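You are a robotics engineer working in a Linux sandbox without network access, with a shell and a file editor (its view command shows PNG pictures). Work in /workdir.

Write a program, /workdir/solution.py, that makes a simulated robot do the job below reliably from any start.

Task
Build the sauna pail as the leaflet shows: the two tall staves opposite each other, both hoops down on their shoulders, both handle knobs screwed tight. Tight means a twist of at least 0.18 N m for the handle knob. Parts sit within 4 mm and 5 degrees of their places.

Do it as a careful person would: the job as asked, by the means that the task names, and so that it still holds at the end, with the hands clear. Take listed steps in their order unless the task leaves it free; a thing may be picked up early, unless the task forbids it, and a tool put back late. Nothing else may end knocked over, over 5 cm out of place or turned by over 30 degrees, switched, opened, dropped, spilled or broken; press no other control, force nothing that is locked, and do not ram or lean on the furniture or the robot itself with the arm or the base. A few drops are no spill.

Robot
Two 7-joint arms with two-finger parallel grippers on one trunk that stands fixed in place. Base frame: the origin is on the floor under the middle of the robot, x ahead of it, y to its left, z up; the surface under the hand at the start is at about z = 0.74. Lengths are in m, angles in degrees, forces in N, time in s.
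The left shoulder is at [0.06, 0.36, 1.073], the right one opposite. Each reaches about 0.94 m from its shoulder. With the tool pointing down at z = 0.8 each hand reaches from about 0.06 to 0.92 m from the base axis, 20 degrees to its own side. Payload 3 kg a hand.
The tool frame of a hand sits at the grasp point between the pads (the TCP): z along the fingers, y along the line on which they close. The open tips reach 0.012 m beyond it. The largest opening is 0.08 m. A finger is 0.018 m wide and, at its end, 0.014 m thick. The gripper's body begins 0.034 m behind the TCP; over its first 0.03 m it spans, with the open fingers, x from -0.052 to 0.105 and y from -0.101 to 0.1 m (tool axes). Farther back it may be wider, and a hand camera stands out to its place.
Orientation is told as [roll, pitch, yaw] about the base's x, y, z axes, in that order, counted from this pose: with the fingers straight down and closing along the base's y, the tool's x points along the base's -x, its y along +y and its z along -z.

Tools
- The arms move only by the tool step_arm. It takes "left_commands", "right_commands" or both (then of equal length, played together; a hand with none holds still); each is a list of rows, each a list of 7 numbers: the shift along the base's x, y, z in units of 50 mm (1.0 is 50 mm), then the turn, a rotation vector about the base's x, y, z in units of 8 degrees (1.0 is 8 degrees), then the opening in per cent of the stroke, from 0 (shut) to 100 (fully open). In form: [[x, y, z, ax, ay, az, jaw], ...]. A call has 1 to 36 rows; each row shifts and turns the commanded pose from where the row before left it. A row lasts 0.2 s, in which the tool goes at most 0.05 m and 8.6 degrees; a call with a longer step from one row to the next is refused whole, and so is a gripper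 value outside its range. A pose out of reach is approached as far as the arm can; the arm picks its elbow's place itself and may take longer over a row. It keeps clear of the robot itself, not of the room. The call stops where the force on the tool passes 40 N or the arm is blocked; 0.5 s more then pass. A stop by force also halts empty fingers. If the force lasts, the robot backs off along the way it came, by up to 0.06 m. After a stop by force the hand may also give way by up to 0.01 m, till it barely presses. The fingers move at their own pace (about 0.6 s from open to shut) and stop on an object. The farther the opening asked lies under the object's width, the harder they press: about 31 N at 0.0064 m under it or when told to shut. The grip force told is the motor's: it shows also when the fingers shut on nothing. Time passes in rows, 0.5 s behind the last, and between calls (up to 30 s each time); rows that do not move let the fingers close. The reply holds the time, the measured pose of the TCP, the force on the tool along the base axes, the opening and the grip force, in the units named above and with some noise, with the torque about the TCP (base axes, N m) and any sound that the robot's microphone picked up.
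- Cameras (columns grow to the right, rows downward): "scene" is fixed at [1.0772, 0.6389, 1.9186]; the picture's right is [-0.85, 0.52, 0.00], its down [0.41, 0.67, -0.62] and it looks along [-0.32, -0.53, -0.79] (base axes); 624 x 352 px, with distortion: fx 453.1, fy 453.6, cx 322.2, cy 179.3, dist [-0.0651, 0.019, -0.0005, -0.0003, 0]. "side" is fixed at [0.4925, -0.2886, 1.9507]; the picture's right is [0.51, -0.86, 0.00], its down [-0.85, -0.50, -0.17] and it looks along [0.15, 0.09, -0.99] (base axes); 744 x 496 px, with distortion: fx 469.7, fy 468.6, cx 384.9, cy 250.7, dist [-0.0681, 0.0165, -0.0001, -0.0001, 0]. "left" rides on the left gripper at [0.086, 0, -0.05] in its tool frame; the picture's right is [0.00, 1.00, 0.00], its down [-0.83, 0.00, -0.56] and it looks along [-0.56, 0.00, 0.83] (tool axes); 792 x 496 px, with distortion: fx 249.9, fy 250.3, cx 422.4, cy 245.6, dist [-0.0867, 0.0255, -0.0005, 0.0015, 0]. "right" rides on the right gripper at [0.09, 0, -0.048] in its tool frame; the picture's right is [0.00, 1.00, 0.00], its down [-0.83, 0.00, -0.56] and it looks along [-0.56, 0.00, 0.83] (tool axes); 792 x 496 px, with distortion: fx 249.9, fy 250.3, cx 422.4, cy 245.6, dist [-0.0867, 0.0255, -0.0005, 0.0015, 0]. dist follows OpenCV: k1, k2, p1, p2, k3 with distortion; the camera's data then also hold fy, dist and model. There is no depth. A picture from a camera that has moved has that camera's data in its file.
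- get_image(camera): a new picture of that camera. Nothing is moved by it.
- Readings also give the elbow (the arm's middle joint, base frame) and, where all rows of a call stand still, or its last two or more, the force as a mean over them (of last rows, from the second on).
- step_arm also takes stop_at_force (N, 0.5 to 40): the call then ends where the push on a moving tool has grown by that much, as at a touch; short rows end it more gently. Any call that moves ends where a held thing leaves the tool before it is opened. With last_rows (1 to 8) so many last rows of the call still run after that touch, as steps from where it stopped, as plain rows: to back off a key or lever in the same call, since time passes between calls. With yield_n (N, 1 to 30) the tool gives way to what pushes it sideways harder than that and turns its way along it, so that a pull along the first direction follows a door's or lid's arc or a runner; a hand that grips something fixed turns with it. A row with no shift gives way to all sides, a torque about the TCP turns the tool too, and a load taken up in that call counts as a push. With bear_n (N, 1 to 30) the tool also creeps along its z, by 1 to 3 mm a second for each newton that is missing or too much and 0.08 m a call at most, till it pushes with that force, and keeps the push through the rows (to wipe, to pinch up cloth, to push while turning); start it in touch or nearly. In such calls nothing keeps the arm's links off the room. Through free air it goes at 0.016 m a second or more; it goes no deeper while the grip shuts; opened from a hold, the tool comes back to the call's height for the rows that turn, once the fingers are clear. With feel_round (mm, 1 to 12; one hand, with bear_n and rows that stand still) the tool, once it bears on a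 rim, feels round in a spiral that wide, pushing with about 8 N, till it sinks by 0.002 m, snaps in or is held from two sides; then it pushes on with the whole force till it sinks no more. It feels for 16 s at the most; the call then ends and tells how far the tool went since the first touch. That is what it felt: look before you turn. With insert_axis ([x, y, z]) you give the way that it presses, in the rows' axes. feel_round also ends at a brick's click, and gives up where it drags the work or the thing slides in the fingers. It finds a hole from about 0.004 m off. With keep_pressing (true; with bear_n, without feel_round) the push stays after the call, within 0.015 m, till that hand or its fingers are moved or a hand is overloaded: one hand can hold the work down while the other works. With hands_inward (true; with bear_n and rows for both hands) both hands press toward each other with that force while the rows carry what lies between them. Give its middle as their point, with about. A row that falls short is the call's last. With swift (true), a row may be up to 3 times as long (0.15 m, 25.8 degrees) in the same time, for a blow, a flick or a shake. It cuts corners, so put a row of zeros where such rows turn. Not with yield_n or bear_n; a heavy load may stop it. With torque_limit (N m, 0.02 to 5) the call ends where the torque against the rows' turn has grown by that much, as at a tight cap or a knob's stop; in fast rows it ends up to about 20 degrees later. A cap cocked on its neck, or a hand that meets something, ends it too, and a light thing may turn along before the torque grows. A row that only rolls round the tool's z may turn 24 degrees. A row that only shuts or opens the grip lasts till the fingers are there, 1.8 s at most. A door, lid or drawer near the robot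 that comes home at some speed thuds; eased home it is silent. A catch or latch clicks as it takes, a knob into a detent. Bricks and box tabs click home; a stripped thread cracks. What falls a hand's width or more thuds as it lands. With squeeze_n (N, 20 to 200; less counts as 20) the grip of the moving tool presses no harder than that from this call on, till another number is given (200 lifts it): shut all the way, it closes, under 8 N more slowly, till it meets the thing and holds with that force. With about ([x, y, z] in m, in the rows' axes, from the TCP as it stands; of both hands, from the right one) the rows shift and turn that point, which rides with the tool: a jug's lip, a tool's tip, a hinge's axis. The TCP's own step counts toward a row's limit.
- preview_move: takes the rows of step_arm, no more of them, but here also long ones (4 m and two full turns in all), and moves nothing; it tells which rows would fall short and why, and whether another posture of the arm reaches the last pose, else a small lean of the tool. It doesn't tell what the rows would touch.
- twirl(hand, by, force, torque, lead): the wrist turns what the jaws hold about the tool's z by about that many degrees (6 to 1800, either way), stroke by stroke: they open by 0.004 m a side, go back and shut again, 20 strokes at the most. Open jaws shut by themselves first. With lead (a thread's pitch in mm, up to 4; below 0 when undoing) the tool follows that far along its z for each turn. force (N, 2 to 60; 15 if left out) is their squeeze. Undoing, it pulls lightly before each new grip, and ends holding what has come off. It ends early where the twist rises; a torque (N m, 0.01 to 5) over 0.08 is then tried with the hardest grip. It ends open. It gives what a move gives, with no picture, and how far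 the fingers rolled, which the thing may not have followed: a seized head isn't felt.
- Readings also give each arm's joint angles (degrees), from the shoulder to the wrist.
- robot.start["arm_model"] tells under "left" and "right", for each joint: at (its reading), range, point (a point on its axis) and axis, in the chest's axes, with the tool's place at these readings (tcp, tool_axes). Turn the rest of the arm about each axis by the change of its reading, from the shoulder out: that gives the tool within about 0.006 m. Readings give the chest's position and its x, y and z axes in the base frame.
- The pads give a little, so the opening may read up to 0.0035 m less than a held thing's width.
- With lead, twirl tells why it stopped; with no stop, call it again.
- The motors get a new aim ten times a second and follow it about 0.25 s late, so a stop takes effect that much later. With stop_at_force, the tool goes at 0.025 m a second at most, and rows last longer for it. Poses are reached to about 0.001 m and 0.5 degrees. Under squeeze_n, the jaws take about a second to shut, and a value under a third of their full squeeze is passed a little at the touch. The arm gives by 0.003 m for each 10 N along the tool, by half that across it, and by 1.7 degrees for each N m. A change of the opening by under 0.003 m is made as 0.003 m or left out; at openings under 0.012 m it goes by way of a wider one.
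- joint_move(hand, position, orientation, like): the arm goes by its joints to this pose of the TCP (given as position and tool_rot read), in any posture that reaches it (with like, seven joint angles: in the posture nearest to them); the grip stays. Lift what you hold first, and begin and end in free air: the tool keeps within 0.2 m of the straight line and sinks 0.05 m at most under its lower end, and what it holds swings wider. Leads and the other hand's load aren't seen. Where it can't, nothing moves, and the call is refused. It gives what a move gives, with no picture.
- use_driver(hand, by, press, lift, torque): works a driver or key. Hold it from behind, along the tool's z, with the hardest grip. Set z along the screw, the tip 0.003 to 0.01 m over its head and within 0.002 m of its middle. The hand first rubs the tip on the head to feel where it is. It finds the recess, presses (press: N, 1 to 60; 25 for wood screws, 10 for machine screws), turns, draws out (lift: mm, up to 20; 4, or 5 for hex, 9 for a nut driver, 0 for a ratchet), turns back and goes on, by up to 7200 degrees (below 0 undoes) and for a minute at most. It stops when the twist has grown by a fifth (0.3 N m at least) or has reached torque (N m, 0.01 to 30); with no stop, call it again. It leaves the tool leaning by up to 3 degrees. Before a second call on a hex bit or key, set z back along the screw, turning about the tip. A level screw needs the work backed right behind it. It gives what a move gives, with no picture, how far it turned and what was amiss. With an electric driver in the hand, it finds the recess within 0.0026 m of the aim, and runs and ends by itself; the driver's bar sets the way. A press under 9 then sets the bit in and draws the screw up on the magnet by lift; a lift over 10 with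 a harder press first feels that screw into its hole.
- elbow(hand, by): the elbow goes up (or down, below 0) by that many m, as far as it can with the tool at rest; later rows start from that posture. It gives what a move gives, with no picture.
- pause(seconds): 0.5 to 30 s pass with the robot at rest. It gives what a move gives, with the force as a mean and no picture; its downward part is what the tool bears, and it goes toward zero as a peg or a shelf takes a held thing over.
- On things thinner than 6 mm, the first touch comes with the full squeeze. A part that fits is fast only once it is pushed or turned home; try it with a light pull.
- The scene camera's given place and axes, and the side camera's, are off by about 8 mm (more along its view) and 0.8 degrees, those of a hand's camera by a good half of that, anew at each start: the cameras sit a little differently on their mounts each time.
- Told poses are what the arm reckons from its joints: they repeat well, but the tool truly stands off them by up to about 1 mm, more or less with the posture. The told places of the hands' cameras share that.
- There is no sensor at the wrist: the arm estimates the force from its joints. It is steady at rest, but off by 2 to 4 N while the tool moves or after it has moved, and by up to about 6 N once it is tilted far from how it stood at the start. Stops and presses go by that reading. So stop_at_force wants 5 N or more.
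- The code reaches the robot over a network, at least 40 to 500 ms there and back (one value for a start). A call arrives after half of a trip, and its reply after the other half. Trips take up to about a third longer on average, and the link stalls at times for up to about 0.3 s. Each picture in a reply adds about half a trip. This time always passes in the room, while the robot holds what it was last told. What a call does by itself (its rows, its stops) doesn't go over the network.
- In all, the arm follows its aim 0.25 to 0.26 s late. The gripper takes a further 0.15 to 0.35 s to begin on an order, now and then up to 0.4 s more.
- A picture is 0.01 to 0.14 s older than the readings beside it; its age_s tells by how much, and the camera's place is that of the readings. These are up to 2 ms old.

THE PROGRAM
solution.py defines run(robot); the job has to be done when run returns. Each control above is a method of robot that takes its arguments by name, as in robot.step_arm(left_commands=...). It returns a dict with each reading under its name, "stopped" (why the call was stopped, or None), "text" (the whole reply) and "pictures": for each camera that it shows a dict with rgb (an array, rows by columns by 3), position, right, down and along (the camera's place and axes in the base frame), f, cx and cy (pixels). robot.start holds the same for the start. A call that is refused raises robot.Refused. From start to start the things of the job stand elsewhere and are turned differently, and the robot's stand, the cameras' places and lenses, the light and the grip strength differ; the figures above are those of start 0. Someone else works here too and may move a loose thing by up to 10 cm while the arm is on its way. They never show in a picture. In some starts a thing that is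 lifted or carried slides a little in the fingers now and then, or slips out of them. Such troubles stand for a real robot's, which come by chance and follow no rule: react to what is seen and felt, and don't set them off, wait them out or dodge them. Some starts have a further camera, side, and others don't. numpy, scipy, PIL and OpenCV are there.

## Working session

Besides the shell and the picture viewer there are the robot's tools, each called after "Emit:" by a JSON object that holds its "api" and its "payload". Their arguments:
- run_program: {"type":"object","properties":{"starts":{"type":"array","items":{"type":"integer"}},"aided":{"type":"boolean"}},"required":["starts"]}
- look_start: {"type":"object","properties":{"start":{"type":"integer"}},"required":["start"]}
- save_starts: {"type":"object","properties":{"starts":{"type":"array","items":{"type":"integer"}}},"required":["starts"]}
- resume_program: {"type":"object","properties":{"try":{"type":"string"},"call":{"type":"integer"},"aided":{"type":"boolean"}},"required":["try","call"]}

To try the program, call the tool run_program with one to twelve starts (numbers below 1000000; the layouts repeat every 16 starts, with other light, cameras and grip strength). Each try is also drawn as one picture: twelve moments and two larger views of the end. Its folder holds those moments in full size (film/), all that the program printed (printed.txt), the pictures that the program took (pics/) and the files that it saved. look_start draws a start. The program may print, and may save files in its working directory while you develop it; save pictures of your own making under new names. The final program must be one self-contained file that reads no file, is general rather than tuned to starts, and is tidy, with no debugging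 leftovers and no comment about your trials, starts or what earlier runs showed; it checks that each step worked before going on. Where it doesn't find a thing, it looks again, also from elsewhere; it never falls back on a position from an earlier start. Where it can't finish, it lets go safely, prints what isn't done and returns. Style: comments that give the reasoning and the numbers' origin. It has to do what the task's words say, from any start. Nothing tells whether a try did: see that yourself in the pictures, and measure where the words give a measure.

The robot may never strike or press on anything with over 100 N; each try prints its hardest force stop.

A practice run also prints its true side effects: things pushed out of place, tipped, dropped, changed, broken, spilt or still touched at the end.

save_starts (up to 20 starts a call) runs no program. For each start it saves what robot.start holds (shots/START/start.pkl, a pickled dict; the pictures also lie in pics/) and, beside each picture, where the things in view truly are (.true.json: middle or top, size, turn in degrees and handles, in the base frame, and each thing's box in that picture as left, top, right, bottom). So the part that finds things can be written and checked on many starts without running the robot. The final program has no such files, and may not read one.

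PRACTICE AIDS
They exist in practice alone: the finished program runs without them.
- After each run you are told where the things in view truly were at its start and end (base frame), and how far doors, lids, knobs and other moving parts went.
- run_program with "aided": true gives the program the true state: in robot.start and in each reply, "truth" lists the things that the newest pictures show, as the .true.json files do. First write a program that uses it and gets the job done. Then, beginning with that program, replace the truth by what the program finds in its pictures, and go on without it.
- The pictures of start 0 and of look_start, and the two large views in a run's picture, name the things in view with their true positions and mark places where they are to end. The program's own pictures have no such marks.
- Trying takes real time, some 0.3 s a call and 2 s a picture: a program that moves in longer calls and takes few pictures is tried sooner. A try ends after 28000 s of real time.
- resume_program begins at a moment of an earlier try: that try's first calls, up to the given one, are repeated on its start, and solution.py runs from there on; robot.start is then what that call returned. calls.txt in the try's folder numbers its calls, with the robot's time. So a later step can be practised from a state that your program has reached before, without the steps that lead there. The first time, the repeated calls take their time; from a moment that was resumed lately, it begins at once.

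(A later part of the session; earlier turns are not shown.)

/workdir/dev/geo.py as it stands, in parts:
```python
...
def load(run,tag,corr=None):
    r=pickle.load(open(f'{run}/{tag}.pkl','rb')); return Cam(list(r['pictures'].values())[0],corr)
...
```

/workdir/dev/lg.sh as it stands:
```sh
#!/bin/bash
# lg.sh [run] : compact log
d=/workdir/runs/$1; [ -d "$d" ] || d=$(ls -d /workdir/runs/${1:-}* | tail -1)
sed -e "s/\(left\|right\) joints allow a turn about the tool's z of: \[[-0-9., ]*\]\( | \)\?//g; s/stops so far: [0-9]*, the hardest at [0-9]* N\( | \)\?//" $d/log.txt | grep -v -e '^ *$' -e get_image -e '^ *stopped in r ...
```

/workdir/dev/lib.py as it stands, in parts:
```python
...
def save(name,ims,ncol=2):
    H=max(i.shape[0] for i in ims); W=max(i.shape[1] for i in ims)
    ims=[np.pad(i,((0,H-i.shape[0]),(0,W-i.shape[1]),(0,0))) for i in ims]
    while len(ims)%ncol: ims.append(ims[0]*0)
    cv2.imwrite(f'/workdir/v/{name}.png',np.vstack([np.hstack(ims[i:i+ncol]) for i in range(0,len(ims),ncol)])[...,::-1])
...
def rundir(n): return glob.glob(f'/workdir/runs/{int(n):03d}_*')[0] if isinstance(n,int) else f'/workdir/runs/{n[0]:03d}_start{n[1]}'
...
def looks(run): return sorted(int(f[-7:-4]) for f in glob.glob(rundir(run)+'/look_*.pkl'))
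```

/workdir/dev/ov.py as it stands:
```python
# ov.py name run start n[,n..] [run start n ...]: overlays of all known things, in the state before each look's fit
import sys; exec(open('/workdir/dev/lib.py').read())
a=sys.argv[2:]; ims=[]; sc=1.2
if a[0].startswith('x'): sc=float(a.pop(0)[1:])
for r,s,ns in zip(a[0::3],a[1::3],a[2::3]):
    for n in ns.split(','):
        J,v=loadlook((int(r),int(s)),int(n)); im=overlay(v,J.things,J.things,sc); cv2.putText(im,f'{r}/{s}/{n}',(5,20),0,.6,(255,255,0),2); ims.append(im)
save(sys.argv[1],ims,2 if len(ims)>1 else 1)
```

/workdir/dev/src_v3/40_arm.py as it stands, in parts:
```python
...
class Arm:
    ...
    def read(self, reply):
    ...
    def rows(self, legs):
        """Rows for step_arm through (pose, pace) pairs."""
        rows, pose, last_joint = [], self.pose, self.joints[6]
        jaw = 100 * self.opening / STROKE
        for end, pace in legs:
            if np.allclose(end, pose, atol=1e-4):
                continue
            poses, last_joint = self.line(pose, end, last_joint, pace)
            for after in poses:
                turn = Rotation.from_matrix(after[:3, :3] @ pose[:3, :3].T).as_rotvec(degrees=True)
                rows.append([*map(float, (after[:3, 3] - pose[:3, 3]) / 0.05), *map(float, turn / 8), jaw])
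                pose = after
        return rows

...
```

View /workdir/v/a.png

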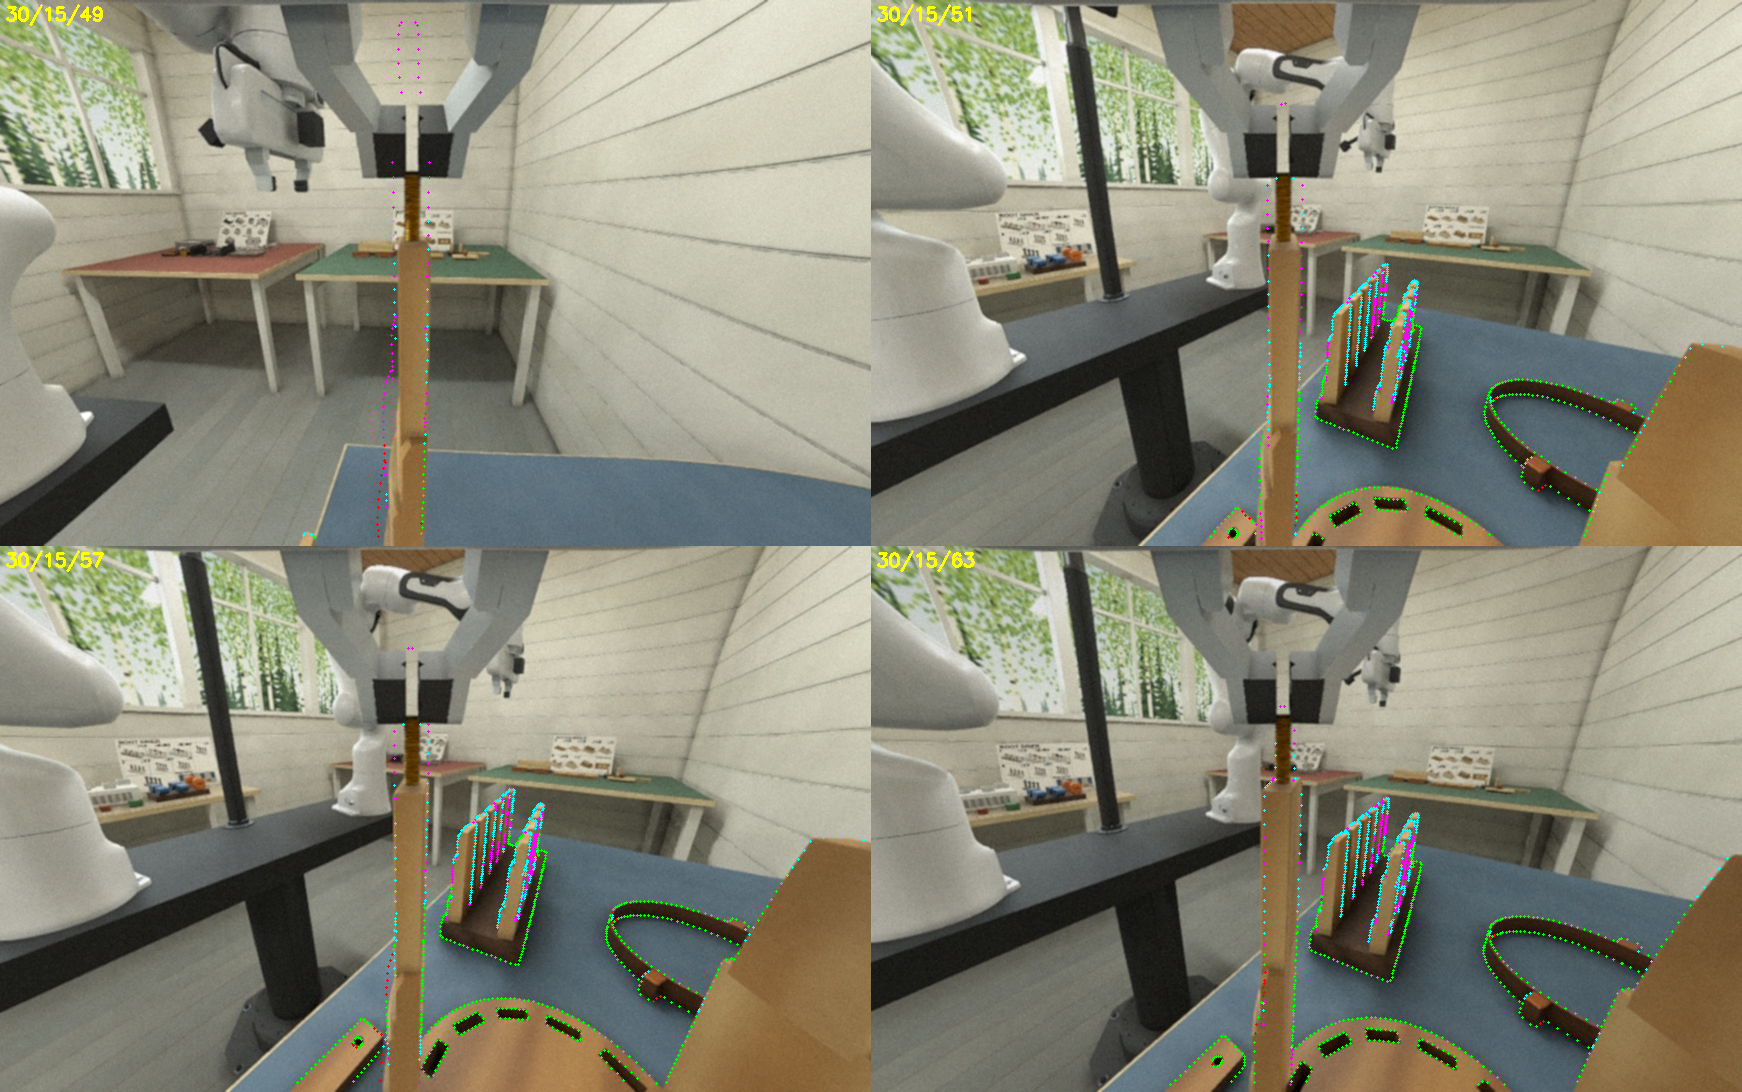

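```bash
cd /workdir && python - <<'E'
exec(open('dev/lib.py').read())
print(looks((30,21))[-10:], looks((30,28))[-12:])
E
dev/lg.sh 030_start22 | awk '/^#17[6-9] /{f=1} f' | cut -c1-200 | head -30; python dev/ov.py a x1.0 30 28 57,59 30 21 114,116 2>&1 | tail -1
```

```text
[106, 110, 114, 116, 119, 121, 124, 126, 129, 131] [43, 45, 47, 51, 57, 59, 62, 64, 67, 69, 72, 74]
#177 t=499.1 right rows=9 p=[0.6548, 0.0912, 0.8793] r=[-0.1, 0.2, 94.2] F=[-1.5, 0.1, 0.6] w=0.036 g=0.1
#178 t=500.8 right rows=2 p=[0.6549, 0.0912, 0.8796] r=[-0.1, 0.2, 94.2] F=[-1.5, 0.2, 0.5] w=0.012 g=38.2
#179 t=504.7 right rows=15 p=[0.6543, 0.0902, 1.0438] r=[-0.1, 0.2, 94.3] F=[-1.5, -0.4, -0.8] w=0.012 g=38.4
 > follow short stave ok 0.89 n=65 SLID in hand [-21.1 -0.3 -11.4] [-3.2 5.9 0.5]
 > TROUBLE the short stave has slid in the fingers
 > STATE 180 put_back 
 > TROUBLE no clear way for the right arm
 > STATE 180 put_back 
 > TROUBLE no clear way for the right arm
 > STATE 180 put_back 
 > TROUBLE no clear way for the right arm
 > STATE 180 put_back 
 > TROUBLE no clear way for the right arm
 > TROUBLE no clear way for the right arm
 > GAVE UP no clear way for the right arm route:877 < travel:880 < lower:1061 < put_back:1576 < attempt:1601
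 > STATE 180 finish 
#181 t=508.1 left rows=2 p=[0.4505, 0.5002, 1.1199] r=[0.0, 0.0, 0.0] F=[0.5, -1.0, 0.2] w=0.08 g=0.1
 > TROUBLE no clear way for the right arm
#182 t=514.5 right rows=21 p=[0.7109, 0.0277, 0.8922] r=[3.2, 5.9, 94.6] F=[0.0, -0.8, -0.2] w=0.012 g=38.0
 > arrived [-0.8 -0.4 0.1] [0. 0. -0.3] posture (-62, 2, (0.69), ([0.32, -0.2 , 1.19])) elbow [0.32 -0.2 1.19]
 > follow short stave ok 0.72 n=66 SLID in hand [-21.1 -0.4 -12.8] [-0.7 13. 0.5]
#184 t=518.9 right rows=9 touch p=[0.7108, 0.0286, 0.8719] r=[1.1, 11.7, 94.2] F=[-0.9, 0.0, 0.2] w=0.012 g=37.7 stop=row 8: TOUCH
#185 t=520.6 right rows=2 p=[0.7107, 0.0285, 0.8719] r=[1.1, 11.6, 94.2] F=[-1.1, -0.1, -0.5] w=0.036 g=0.1
#186 t=522.4 right rows=2 p=[0.7108, 0.0285, 0.8719] r=[1.1, 11.6, 94.2] F=[-1.1, -0.1, -0.5] w=0.04 g=0.1
#187 t=528.4 right rows=25 p=[0.4496, -0.4996, 1.1199] r=[0.2, 0.4, -0.3] F=[-1.7, 0.7, -0.8] w=0.04 g=0.1
 > arrived [0.4 0.4 0.1] [-0.2 0.4 0.3] posture (-20, 0, (0.413), ([0. , -0.34, 1.39])) elbow [-0.01 -0.39 1.39]
 > STATE 187 end
```

```bash
cd /workdir && grep -l -e 'left the tool' runs/0[012]*/log.txt | while read f; do echo $f; grep -B3 -m3 'stop=.*left the tool' $f | grep '^#' | sed -e 's/ F=.*w=/ w=/; s/ q=.*stop=/ /; s/step_arm//' | cut -c1-150; done | head -50
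```

```text
runs/010_start3/log.txt
#23 t=60.9  right rows=2 {} p=[0.6422, 0.2221, 0.9528] r=[-0.2, -30.3, 86.9] w=0.0103 g=31.8 None
#24 t=66.8  right rows=36 {} p=[0.5267, 0.221, 1.1174] r=[0.0, -30.4, 28.2] w=0.0 g=25.2 stopped in row 23 (right hand): the held thing left the tool;
runs/029_start2/log.txt
#60 t=161.9  right rows=2 {} p=[0.5968, 0.163, 0.879] r=[-0.2, -14.3, 87.8] w=0.0122 g=32.4 None
#61 t=163.7  right rows=33 {} p=[0.5966, 0.1625, 0.9279] r=[-0.2, -14.3, 87.8] w=0.0 g=24.9 stopped in row 5 (right hand): the held thing left the too
runs/029_start3/log.txt
#106 t=283.7  right rows=2 {} p=[0.575, 0.2216, 0.8776] r=[0.0, -30.1, 86.1] w=0.0116 g=31.7 None
#107 t=289.2  right rows=36 {} p=[0.5745, 0.2213, 0.9491] r=[-0.1, -30.2, 86.1] w=0.0 g=25.2 stopped in row 7 (right hand): the held thing left the to
runs/029_start9/log.txt
#61 t=160.3  right rows=2 {} p=[0.6342, 0.0818, 0.8789] r=[0.1, -14.1, 88.8] w=0.0122 g=36.1 None
#62 t=161.8  right rows=30 {} p=[0.634, 0.0808, 0.9314] r=[0.2, -14.1, 88.8] w=0.0 g=28.0 stopped in row 5 (right hand): the held thing left the tool;
```

View /workdir/v/a.png

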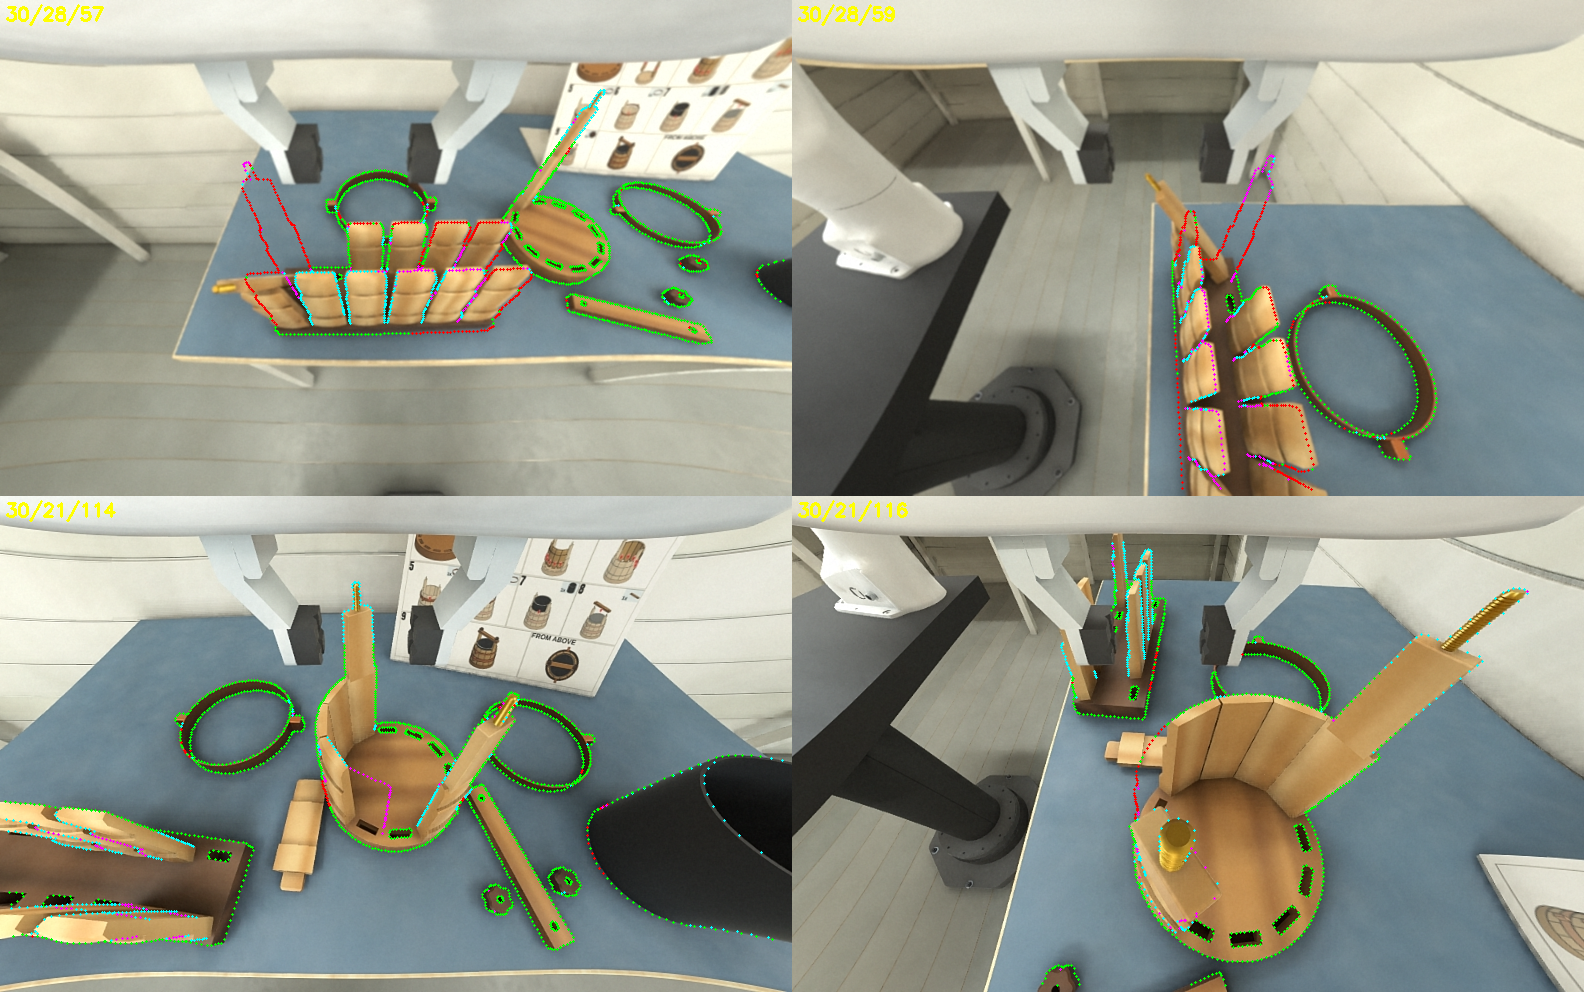

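```bash
cd /workdir && python dev/ov.py b x1.0 30 22 180,183; ls runs/029_start2 runs/029_start3 runs/029_start9 | head -0; for s in 2 3 9; do dev/lg.sh 029_start$s | grep -A30 -m1 'left the tool' | grep -e '>' | cut -c1-150 | head -8; echo; done
```

```text
 > TROUBLE the short stave has slipped out
 > STATE 63 dropped
 > arrived [-0.4 -0.5 0.5] [0.2 0.1 -0.1] posture (44, 0, (0.685), ([0.25, -0.17, 1.26])) elbow [0.25 -0.17 1.26]
 > arrived [-0.7 0.4 0.6] [-0. 0.1 0.3] posture (-46, 0, (0.685), ([0.25, -0.17, 1.26])) elbow [0.27 -0.19 1.26]
 > EXC KeyError('stave dropped') recover:1395 < attempt:1406 < build:1414
 > STATE 67 end

 > TROUBLE the short stave has slipped out
 > STATE 109 dropped
 > arrived [0.1 0.7 0.2] [0.1 0.1 0.2] posture (48, 1, (0.666), ([0.22, -0.17, 1.28])) elbow [0.22 -0.16 1.28]
 > arrived [0.4 -0.3 0.1] [0.1 -0.1 -0.3] posture (-42, 1, (0.666), ([0.22, -0.17, 1.28])) elbow [0.23 -0.18 1.28]
 > EXC KeyError('stave dropped') recover:1395 < attempt:1406 < build:1414
 > STATE 113 end

 > TROUBLE the short stave has slipped out
 > STATE 64 dropped
 > arrived [-0.1 0.1 0.9] [0.1 0. 0.1] posture (38, 1, (0.66), ([0.26, -0.21, 1.29])) elbow [0.26 -0.22 1.29]
 > arrived [0.4 0.2 -0.7] [0.1 0.2 -0.2] posture (-52, 1, (0.66), ([0.26, -0.21, 1.29])) elbow [0.27 -0.23 1.29]
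 > EXC KeyError('stave dropped') recover:1395 < attempt:1406 < build:1414
 > STATE 68 end
```

```bash
cd /workdir && python - <<'E'
exec(open('dev/lib.py').read())
ims=[]
for run,n in (((29,2),-1),((29,3),-1),((29,9),-1)):
    L=looks(run)
    for k in L[-2:]:
        d=pickle.load(open(f'{rundir(run)}/look_{k:03d}.pkl','rb')); im=cv2.imdecode(d['lens']['rgb'],1)[::-1,::-1]
        im=np.ascontiguousarray(im[100:,100:700]); cv2.putText(im,f'{run} {k}',(5,20),0,.6,(255,255,0),2); ims.append(im)
ims=[ims[i] for i in (0,2,4,1,3,5)]
save('a',ims,3)
E
```

```text
(no output)
```

View /workdir/v/a.png

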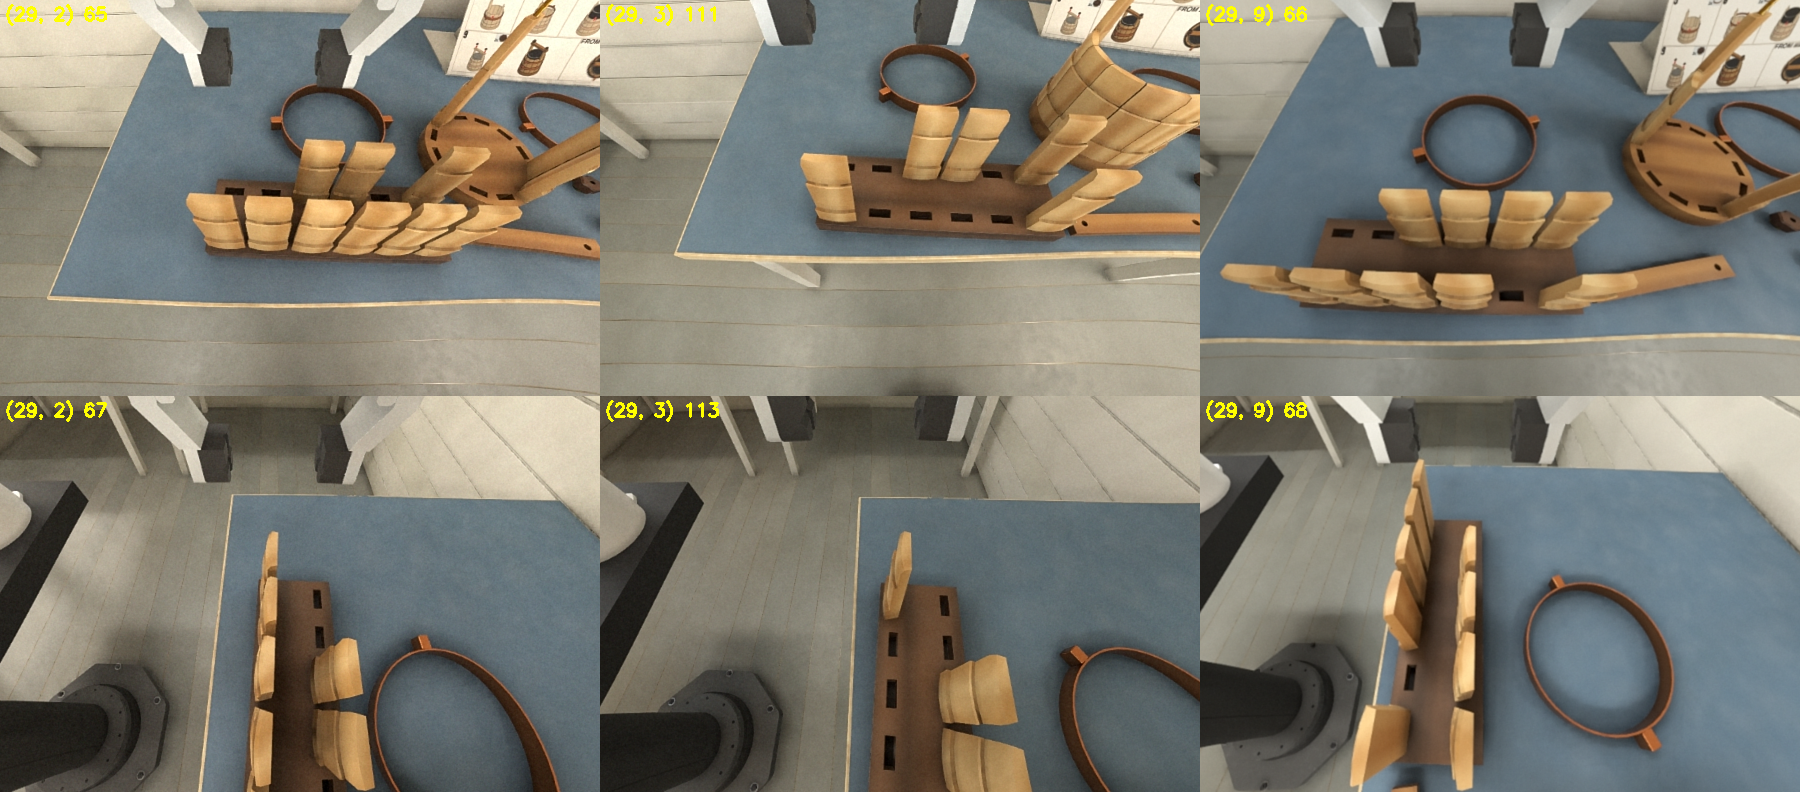

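View /workdir/v/b.png

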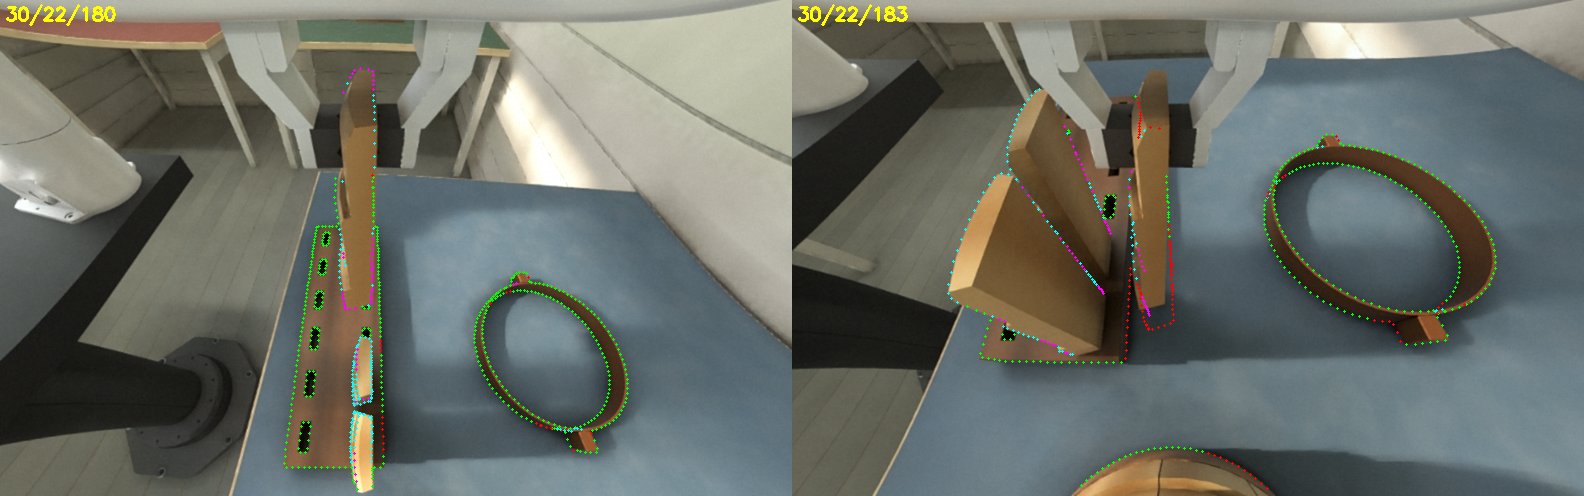

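```bash
cd /workdir && for s in 16 17 20 23; do dev/lg.sh 030_start$s | grep -B4 -A9 -m1 -E 'track pail FAILED 0.[0-9]+ n=[0-9]{3}' | cut -c1-170 | head -14 | grep -v arrived | head -9; echo; done
```

```text
#327 t=1094.1 twirl right rows=0 {'by': 1800, 'force': 15, 'torque': 0.12, 'lead': 1.0} p=[0.795, -0.1332, 0.9984] r=[-0.3, 0.2, 80.4] F=[-0.7, 0.0, 0.4] w=0.0457 g=0.1 s
 fingers rolled: 424.0 | strokes: 5 | stopped: the twist at the wrist rose to the torque asked for
#328 t=1095.4 right rows=2 p=[0.795, -0.1332, 0.9984] r=[-0.2, 0.2, 80.4] F=[-0.6, 0.1, 0.1] w=0.0457 g=0.1
#329 t=1097.5 right rows=6 p=[0.7951, -0.1334, 1.013] r=[-0.2, 0.2, 80.4] F=[-1.2, 0.5, 0.1] w=0.0457 g=0.1
 > track pail FAILED 0.56 n=175 moved [0. 0. 0.] [0. 0. 0.] -> pail [729.5 -181.1 740.7] yaw 34.2 tilt 0.2
 > track pail FAILED 0.56 n=175 moved [0. 0. 0.] [0. 0. 0.] -> pail [729.5 -181.1 740.7] yaw 34.2 tilt 0.2
 > search False 0.56 n=175 pail [729.5 -181.1 740.7] yaw 34.2 tilt 0.2
#331 t=1103.9 right rows=18 p=[0.7307, -0.1805, 1.0407] r=[0.2, 0.0, 0.0] F=[-1.3, 0.7, 0.2] w=0.0457 g=0.1
 > search True 0.90 n=304 pail [729.2 -181. 741.7] yaw 34.2 tilt 0.1

#363 t=1042.8 twirl right rows=0 {'by': 1800, 'force': 15, 'torque': 0.12, 'lead': 1.0} p=[0.7871, -0.1563, 0.9913] r=[-0.4, -0.7, 98.2] F=[-0.5, -1.8, -0.9] w=0.0472 g=0
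 fingers rolled: 209.0 | strokes: 4 | stopped: the twist at the wrist rose to the torque asked for
#364 t=1044.4 right rows=2 p=[0.7871, -0.1563, 0.9913] r=[-0.4, -0.7, 98.2] F=[-0.4, -2.0, -1.0] w=0.0443 g=0.0
#365 t=1046.5 right rows=7 p=[0.7877, -0.1567, 1.0062] r=[-0.3, -0.7, 98.2] F=[-0.1, -1.4, -1.5] w=0.0443 g=0.1
 > track pail FAILED 0.60 n=238 moved [0. 0. 0.] [0. 0. 0.] -> pail [727.8 -208.2 740.1] yaw 41.6 tilt 0.1
 > track pail FAILED 0.60 n=238 moved [0. 0. 0.] [0. 0. 0.] -> pail [727.8 -208.2 740.1] yaw 41.6 tilt 0.1
 > search False 0.60 n=238 pail [727.8 -208.2 740.1] yaw 41.6 tilt 0.1
#367 t=1052.9 right rows=20 p=[0.7267, -0.2069, 1.0393] r=[-0.3, -0.1, -0.1] F=[-0.1, -0.9, -0.5] w=0.0443 g=0.1
 > search True 0.89 n=309 pail [728.3 -208.3 739.8] yaw 41.3 tilt 0.1

#348 t=1068.6 twirl right rows=0 {'by': 1800, 'force': 15, 'torque': 0.12, 'lead': 1.0} p=[0.8218, -0.2077, 0.994] r=[0.2, -0.6, 66.8] F=[0.1, -1.5, 1.9] w=0.0456 g=0.1 s
 fingers rolled: 414.0 | strokes: 5 | stopped: the twist at the wrist rose to the torque asked for
#349 t=1070.3 right rows=2 p=[0.8218, -0.2077, 0.994] r=[0.2, -0.6, 66.8] F=[0.2, -1.5, 1.8] w=0.0429 g=0.1
#350 t=1072.4 right rows=6 p=[0.8214, -0.2079, 1.0091] r=[0.2, -0.6, 66.8] F=[0.3, -0.5, 1.3] w=0.0429 g=0.1
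 > track pail FAILED 0.60 n=202 moved [0. 0. 0.] [0. 0. -0.] -> pail [745.8 -231.3 741.] yaw 16.6 tilt 0.4
 > track pail FAILED 0.60 n=202 moved [0. 0. 0.] [0. 0. 0.] -> pail [745.8 -231.3 741.] yaw 16.6 tilt 0.4
 > search False 0.60 n=202 pail [745.8 -231.3 741.] yaw 16.6 tilt 0.4
#352 t=1078.3 right rows=16 p=[0.7448, -0.2325, 1.0406] r=[-0.2, 0.2, 0.1] F=[1.1, -0.9, 0.0] w=0.0429 g=0.1
 > search True 0.81 n=306 pail [745.4 -231.1 741.6] yaw 16.8 tilt 0.3

#335 t=992.1 twirl right rows=0 {'by': 1800, 'force': 15, 'torque': 0.12, 'lead': 1.0} p=[0.8045, -0.1858, 0.9954] r=[-0.7, -0.6, 66.1] F=[0.4, 0.5, 2.6] w=0.0458 g=0.1 s
 fingers rolled: 414.0 | strokes: 5 | stopped: the twist at the wrist rose to the torque asked for
#336 t=993.6 right rows=2 p=[0.8045, -0.1858, 0.9955] r=[-0.7, -0.6, 66.1] F=[0.3, 0.5, 2.4] w=0.0428 g=0.0
#337 t=995.4 right rows=6 p=[0.8044, -0.1858, 1.0101] r=[-0.7, -0.6, 66.2] F=[0.2, 0.0, 1.4] w=0.0428 g=0.0
 > track pail FAILED 0.55 n=218 moved [0. 0. 0.] [0. 0. 0.] -> pail [727.1 -204.7 740.7] yaw 14.1 tilt 0.5
 > track pail FAILED 0.55 n=218 moved [0. 0. 0.] [0. 0. 0.] -> pail [727.1 -204.7 740.7] yaw 14.1 tilt 0.5
 > search False 0.55 n=218 pail [727.1 -204.7 740.7] yaw 14.1 tilt 0.5
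#339 t=1000.7 right rows=16 p=[0.7269, -0.2056, 1.04] r=[-0.2, -0.1, 0.3] F=[-0.6, -1.1, 1.3] w=0.0428 g=0.1
 > search True 0.81 n=302 pail [727.1 -204.4 741.] yaw 14.3 tilt 0.4
```

```bash
cd /workdir && python dev/ov.py a x1.1 30 16 330 30 17 366 30 20 351 30 23 338
```

```text
(no output)
```

View /workdir/v/a.png

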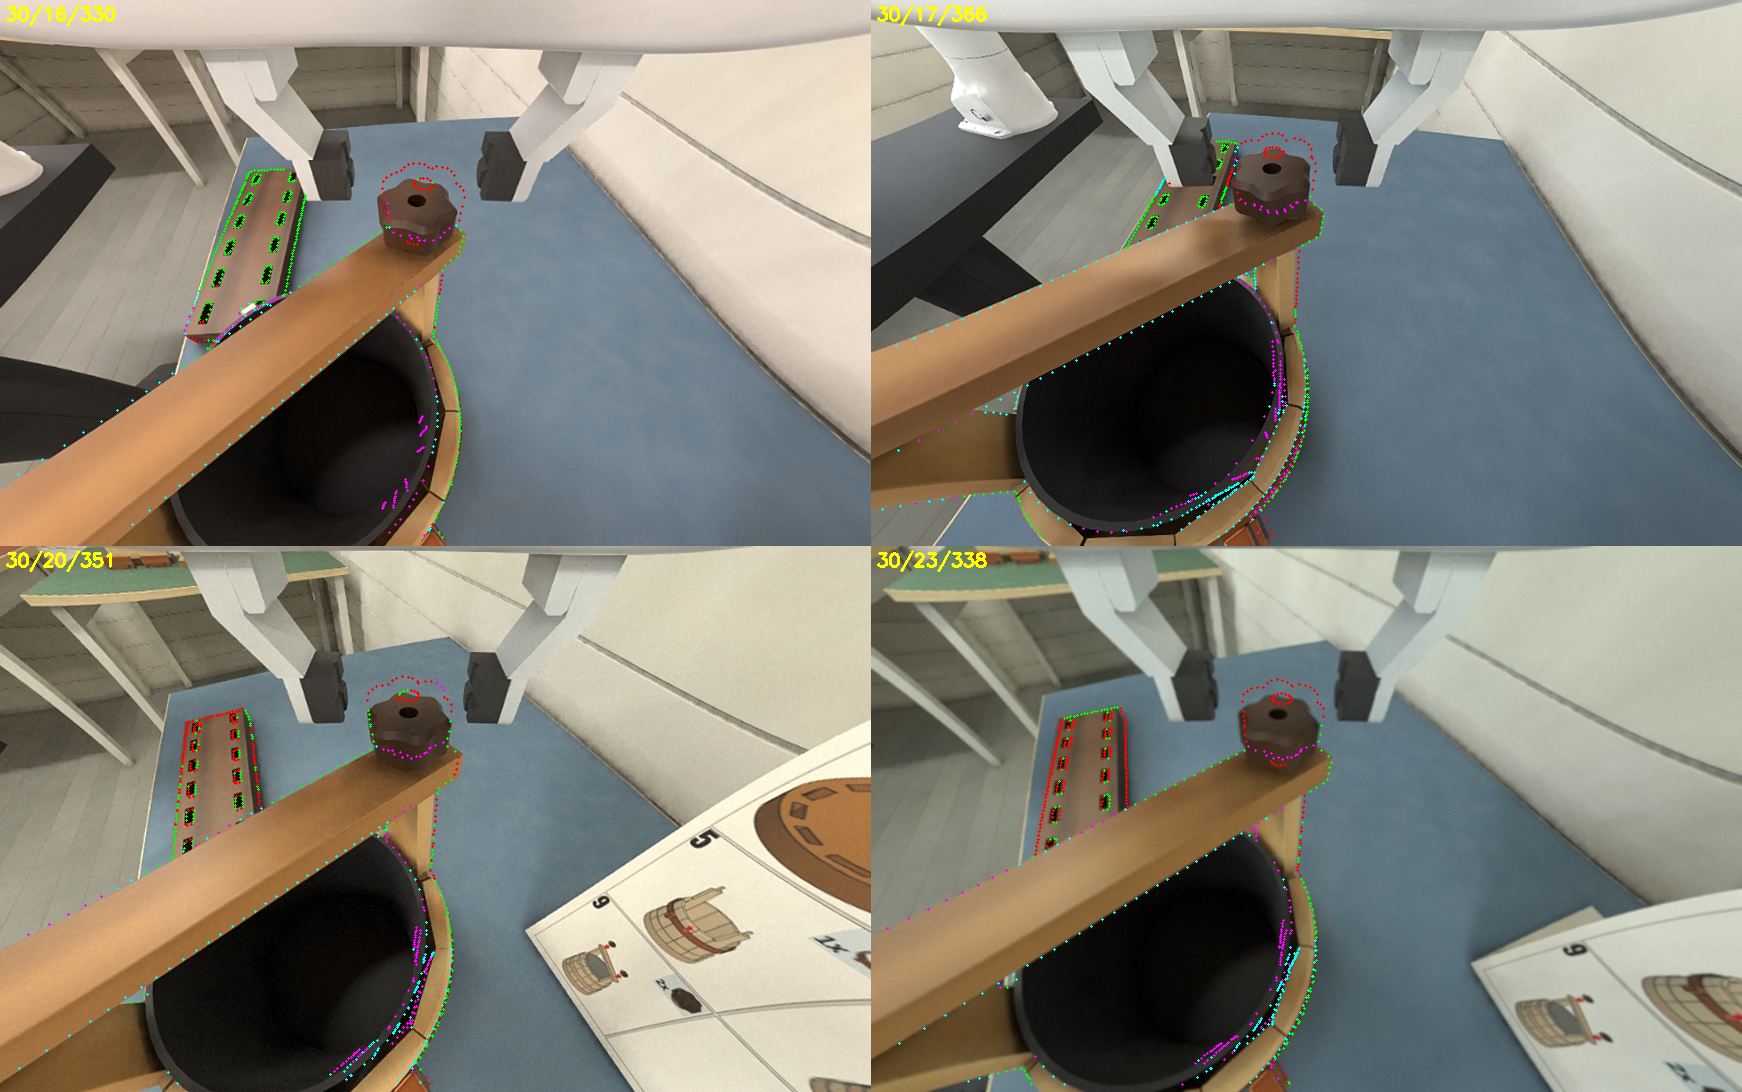

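```bash
cd /workdir && for s in 14 16 17 18 20 23; do echo == $s; grep -e 'knob touch' -e 'knob seen' -e stroke\  -e 'fingers rolled' runs/030_start$s/log.txt | sed -e 's/.*fingers rolled/rolled/; s/the twist at the wrist rose to the torque asked for.*/twist/; s/  */ /g; s/ > knob touch/T/; s/\] \[.*\]$/]/; s/ > //; s/ | /,/g; s/strokes: //; s/stopped: //' | cut -c1-60 | tr '\n' ';' | cut -c1-1100; echo; done
```

```text
== 14
T [-4.9 2.9 0.7];T [-0.3 0.7 -2.1];rolled: 830.0,6;rolled: 900.0,6;rolled: 430.0,5,twist;knob seen 0.91 [-0.3 -0.2 1.4];stroke 0.12;stroke 0.25;knob seen 0.93 [-0.2 -0. 1.3];T [ 0.7 -6.3 0.7];T [ 1.1 -0.4 -2.4];rolled: 1010.0,6;rolled: 900.0,6;rolled: 235.0,4,twist;knob seen 0.95 [-0.3 0.9 1.6];stroke 0.15;stroke -0.02;stroke 0.2;stroke 0.33;knob seen 0.94 [-0.4 0.6 1.3];

== 16
T [-4.5 3.2 1.3];T [ 0.5 0.3 -1.6];rolled: 850.0,6;rolled: 890.0,6;rolled: 424.0,5,twist;rolled: 2.0,2,twist;rolled: 2.0,2,twist;rolled: 2.0,2,twist;rolled: 2.0,2,twist;

== 17
T [-4.4 3. 1.3];T [1.1 0.5 1.6];T [-0.5 0.6 1.4];T [ 1.6 -0.1 1.4];T [-0.5 0.7 1.5];T [0.8 2.1 1.3];T [ 1.1 -0.5 1.4];T [-5.4 3.7 0.5];T [0.9 0.4 0.9];T [-0.4 0.4 -2.4];rolled: 1040.0,7;rolled: 890.0,6;rolled: 209.0,4,twist;rolled: 1.0,2,twist;rolled: 1.0,2,twist;rolled: 1.0,2,twist;

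== 18
T [5.4 2.8 0.3];T [ 0.2 -0.4 -2.1];rolled: 1030.0,7;rolled: 890.0,6;rolled: 209.0,4,twist;knob seen 0.95 [-0.5 1.1 0.3];stroke 0.18;stroke 0.22;stroke 0.32;knob seen 0.93 [-0.7 0.9 0.6];T [-0.1 -6.2 0.1];T [ 0.3 -0.7 0.2];T [ 0.8 0.4 -3. ];rolled: 1020.0,6;rolled: 900.0,6;rolled: 209.0,4,twist;knob seen 0.86 [-1.2 -0.7 1.1];stroke 0.12;stroke 0.08;stroke 0.2;stroke 0.25;knob seen 0.92 [-1.3 -1.1 0.9];

== 20
T [0.9 6.2 1. ];T [ 0.9 -0.3 0.7];T [ 0.1 -0. 1. ];T [ 2.3 -0.4 0.9];T [-1.6 0.4 -2.1];rolled: 830.0,6;rolled: 900.0,6;rolled: 414.0,5,twist;rolled: 2.0,2,twist;rolled: 9.0,2,twist;rolled: 9.0,2,twist;rolled: 2.0,2,twist;

== 23
T [-0. 5.8 0.4];T [ 0.5 0.7 -2.7];rolled: 830.0,6;rolled: 900.0,6;rolled: 414.0,5,twist;rolled: 2.0,2,twist;rolled: 2.0,2,twist;knob seen 0.95 [-0.4 0.1 0.8];stroke 0.16;stroke 0.03;stroke 0.3;knob seen 0.89 [-0.5 -0.3 0.9];T [-5.3 -3.4 0.7];T [ 0.4 -0.3 0.7];T [ 0.6 -0.7 0.4];T [ 1.2 -0.6 0.4];T [-0.9 -0.7 0.5];T [-0.1 1.1 0.4];T [ 0.2 -1.5 0.5];T [0.3 5.4 0.3];T [-0.1 -0.3 0.3];T [-0.8 -0.1 0.2];T [1. 0. 0.5];T [-1.7 -0.2 0.3];T [-0.7 1.1 -2.5];rolled: 1000.0,6;rolled: 900.0,6;rolled: 250.0,4,twist;knob seen 0.93 [-0.4 0.2 1.2];stroke 0.07;stroke 0.03;stroke 0.15;stroke 0.2;stroke 0.26;knob seen 0.94 [-0.2 -0.1 1.2];
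```

```bash
cd /workdir && for s in 23 24 28; do echo == $s; dev/lg.sh 030_start$s | grep -A28 -m1 'STATE .* draw' | grep -v -e arrived -e STATE | cut -c1-150 | head -12; done; grep -c 'STATE.* draw' runs/030_start*/log.txt | tr '\n' ' '
```

```text
== 23
#30 t=98.8 right rows=21 p=[0.7729, -0.1858, 0.8053] r=[0.0, 0.5, 13.6] F=[0.0, -0.3, 2.1] w=0.0594 g=0.0
 > track pail ok 0.99 n=311 moved [-0.2 0. 0.3] [-0.1 0. -0.] -> pail [773.6 -185.9 741.3] yaw 14.2 tilt 0.0
#32 t=103.8 right rows=21 p=[0.7374, -0.2102, 0.78] r=[0.0, -0.3, 14.0] F=[2.6, 1.9, 7.6] w=0.0594 g=0.0
#33 t=106.7 right rows=11 p=[0.7363, -0.2112, 0.8761] r=[0.0, -0.1, 13.9] F=[0.4, 1.4, 0.2] w=0.0594 g=0.1
 > track pail ok 1.00 n=365 moved [7.3 2.7 -0.4] [-0. 0.1 0.] -> pail [742.5 -206.5 740.9] yaw 14.3 tilt 0.0
 > TROUBLE the pail's bottom did not follow
#35 t=115.1 right rows=5 p=[0.7423, -0.2065, 0.8058] r=[0.0, 0.0, 12.9] F=[2.0, -0.3, 1.8] w=0.0594 g=0.0
 > track pail ok 0.99 n=311 moved [0.2 -0.1 0.1] [0. -0. 0.] -> pail [742.7 -206.5 741.1] yaw 14.3 tilt 0.0
#37 t=117.6 right rows=14 p=[0.7428, -0.2064, 0.78] r=[0.0, 0.0, 12.4] F=[0.4, 2.3, 2.2] w=0.0594 g=0.0 stop=row 9: the force on the tool passed its l
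 > TROUBLE the right arm was stopped: row 9: the force on the tool passed its limit at 40 N (the readings are from after the stop)
#38 t=124.6 right rows=7 p=[0.7426, -0.206, 0.8055] r=[0.0, 0.0, 12.4] F=[0.6, 1.2, -0.2] w=0.0594 g=0.0
 > track pail ok 1.00 n=311 moved [0.2 0.2 0.1] [0. 0. -0.] -> pail [742.9 -206.2 741.1] yaw 14.3 tilt 0.0
== 24
#30 t=96.8 right rows=15 p=[0.7769, -0.2035, 0.8028] r=[-0.2, 0.3, 12.3] F=[2.6, -0.1, 0.1] w=0.0601 g=0.0
 > track pail ok 1.00 n=306 moved [0.1 0.3 0.1] [-0. -0. -0.] -> pail [777.6 -203.4 740.4] yaw 33.0 tilt 0.0
#32 t=99.8 right rows=19 p=[0.7776, -0.2034, 0.7804] r=[0.0, -0.1, 12.3] F=[3.0, 1.9, -0.9] w=0.0601 g=0.0 stop=row 9: the force on the tool passed it
 > TROUBLE the right arm was stopped: row 9: the force on the tool passed its limit at 40 N (the readings are from after the stop)
#33 t=103.2 right rows=7 p=[0.7773, -0.2035, 0.8052] r=[0.1, -0.1, 12.3] F=[0.9, 1.4, -2.3] w=0.0601 g=0.0
 > track pail ok 1.00 n=308 moved [0.1 -0.5 -0.1] [-0. 0. 0.] -> pail [777.9 -203.7 740.3] yaw 33.0 tilt 0.0
#35 t=108.5 right rows=20 p=[0.7432, -0.2036, 0.7802] r=[0.0, -0.4, 12.3] F=[3.8, 0.8, 6.3] w=0.0601 g=0.0
#36 t=111.5 right rows=11 p=[0.7405, -0.2033, 0.875] r=[0.0, 0.0, 12.3] F=[1.6, 1.5, -0.6] w=0.0601 g=0.1
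 > track pail ok 1.00 n=360 moved [8.6 -5.8 -0.] [0. 0.1 -0.1] -> pail [750.8 -203.8 740.2] yaw 32.9 tilt 0.1
 > TROUBLE the pail's bottom did not follow
#38 t=115.0 right rows=5 p=[0.7512, -0.2036, 0.8052] r=[0.0, 0.2, 12.9] F=[2.1, 1.8, -1.7] w=0.0601 g=0.2
 > track pail ok 1.00 n=305 moved [0.3 0. 0.2] [-0. -0.1 0.] -> pail [751.1 -203.7 740.5] yaw 32.9 tilt 0.0
== 28
#29 t=86.2 right rows=17 p=[0.7772, -0.1899, 0.8055] r=[-0.2, 0.1, 13.6] F=[-0.4, 0.2, -0.5] w=0.0602 g=0.0
 > track pail ok 1.00 n=305 moved [0.3 0. 0.2] [-0. 0. 0.] -> pail [777.2 -189.2 740.8] yaw 32.8 tilt 0.0
#31 t=90.9 right rows=20 p=[0.7416, -0.2002, 0.78] r=[0.0, -0.4, 13.2] F=[3.1, 1.1, 7.2] w=0.06 g=0.0
#32 t=93.6 right rows=11 p=[0.7393, -0.2017, 0.875] r=[-0.1, -0.1, 13.2] F=[0.4, 0.2, 0.2] w=0.0602 g=0.1
 > track pail ok 1.00 n=360 moved [-0. -0.5 -0.2] [0. 0. 0.] -> pail [740. -202.1 740.6] yaw 32.9 tilt 0.0
 > PICK right tall stave [646.9 210.4 767.] yaw -177.9 tilt 0.1 [-90. -40. 0.] [-0. 0. 0.186]
#34 t=99.1 right rows=15 p=[0.647, 0.2112, 1.0205] r=[0.3, -39.9, 91.9] F=[-1.3, -0.8, 1.7] w=0.0362 g=0.0
#35 t=100.4 elbow right rows=0 {'by': 0.033922285299896604} p=[0.6472, 0.2116, 1.0206] r=[0.3, -39.9, 91.9] F=[-0.3, -0.5, 1.0] w=0.0362 g=0.0
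 > track rack ok 0.95 n=121 moved [-0. -0.9 0.5] [-0.1 0.1 0.] -> rack [616.8 130.6 740.6] yaw -177.9 tilt 0.1
#37 t=103.4 right rows=11 p=[0.6463, 0.2112, 0.9535] r=[0.0, -40.3, 92.1] F=[-1.1, -1.8, 0.7] w=0.0362 g=0.0
#38 t=104.9 right rows=2 p=[0.6464, 0.2111, 0.9537] r=[0.0, -40.3, 92.1] F=[-1.1, -1.8, 0.8] w=0.0102 g=36.1
#39 t=108.5 right rows=15 p=[0.6463, 0.2109, 1.1199] r=[-0.6, -40.1, 92.5] F=[-1.1, 0.1, -0.6] w=0.0102 g=35.9
runs/030_start14/log.txt:0 runs/030_start15/log.txt:0 runs/030_start16/log.txt:1 runs/030_start17/log.txt:0 runs/030_start18/log.txt:1 runs/030_start19/log.txt:0 runs/030_start20/log.txt:1 runs/030_start21/log.txt:1 runs/030_start22/log.txt:0 runs/030_start23/log.txt:4 runs/030_start24/log.txt:3 runs/030_start28/log.txt:1 
```

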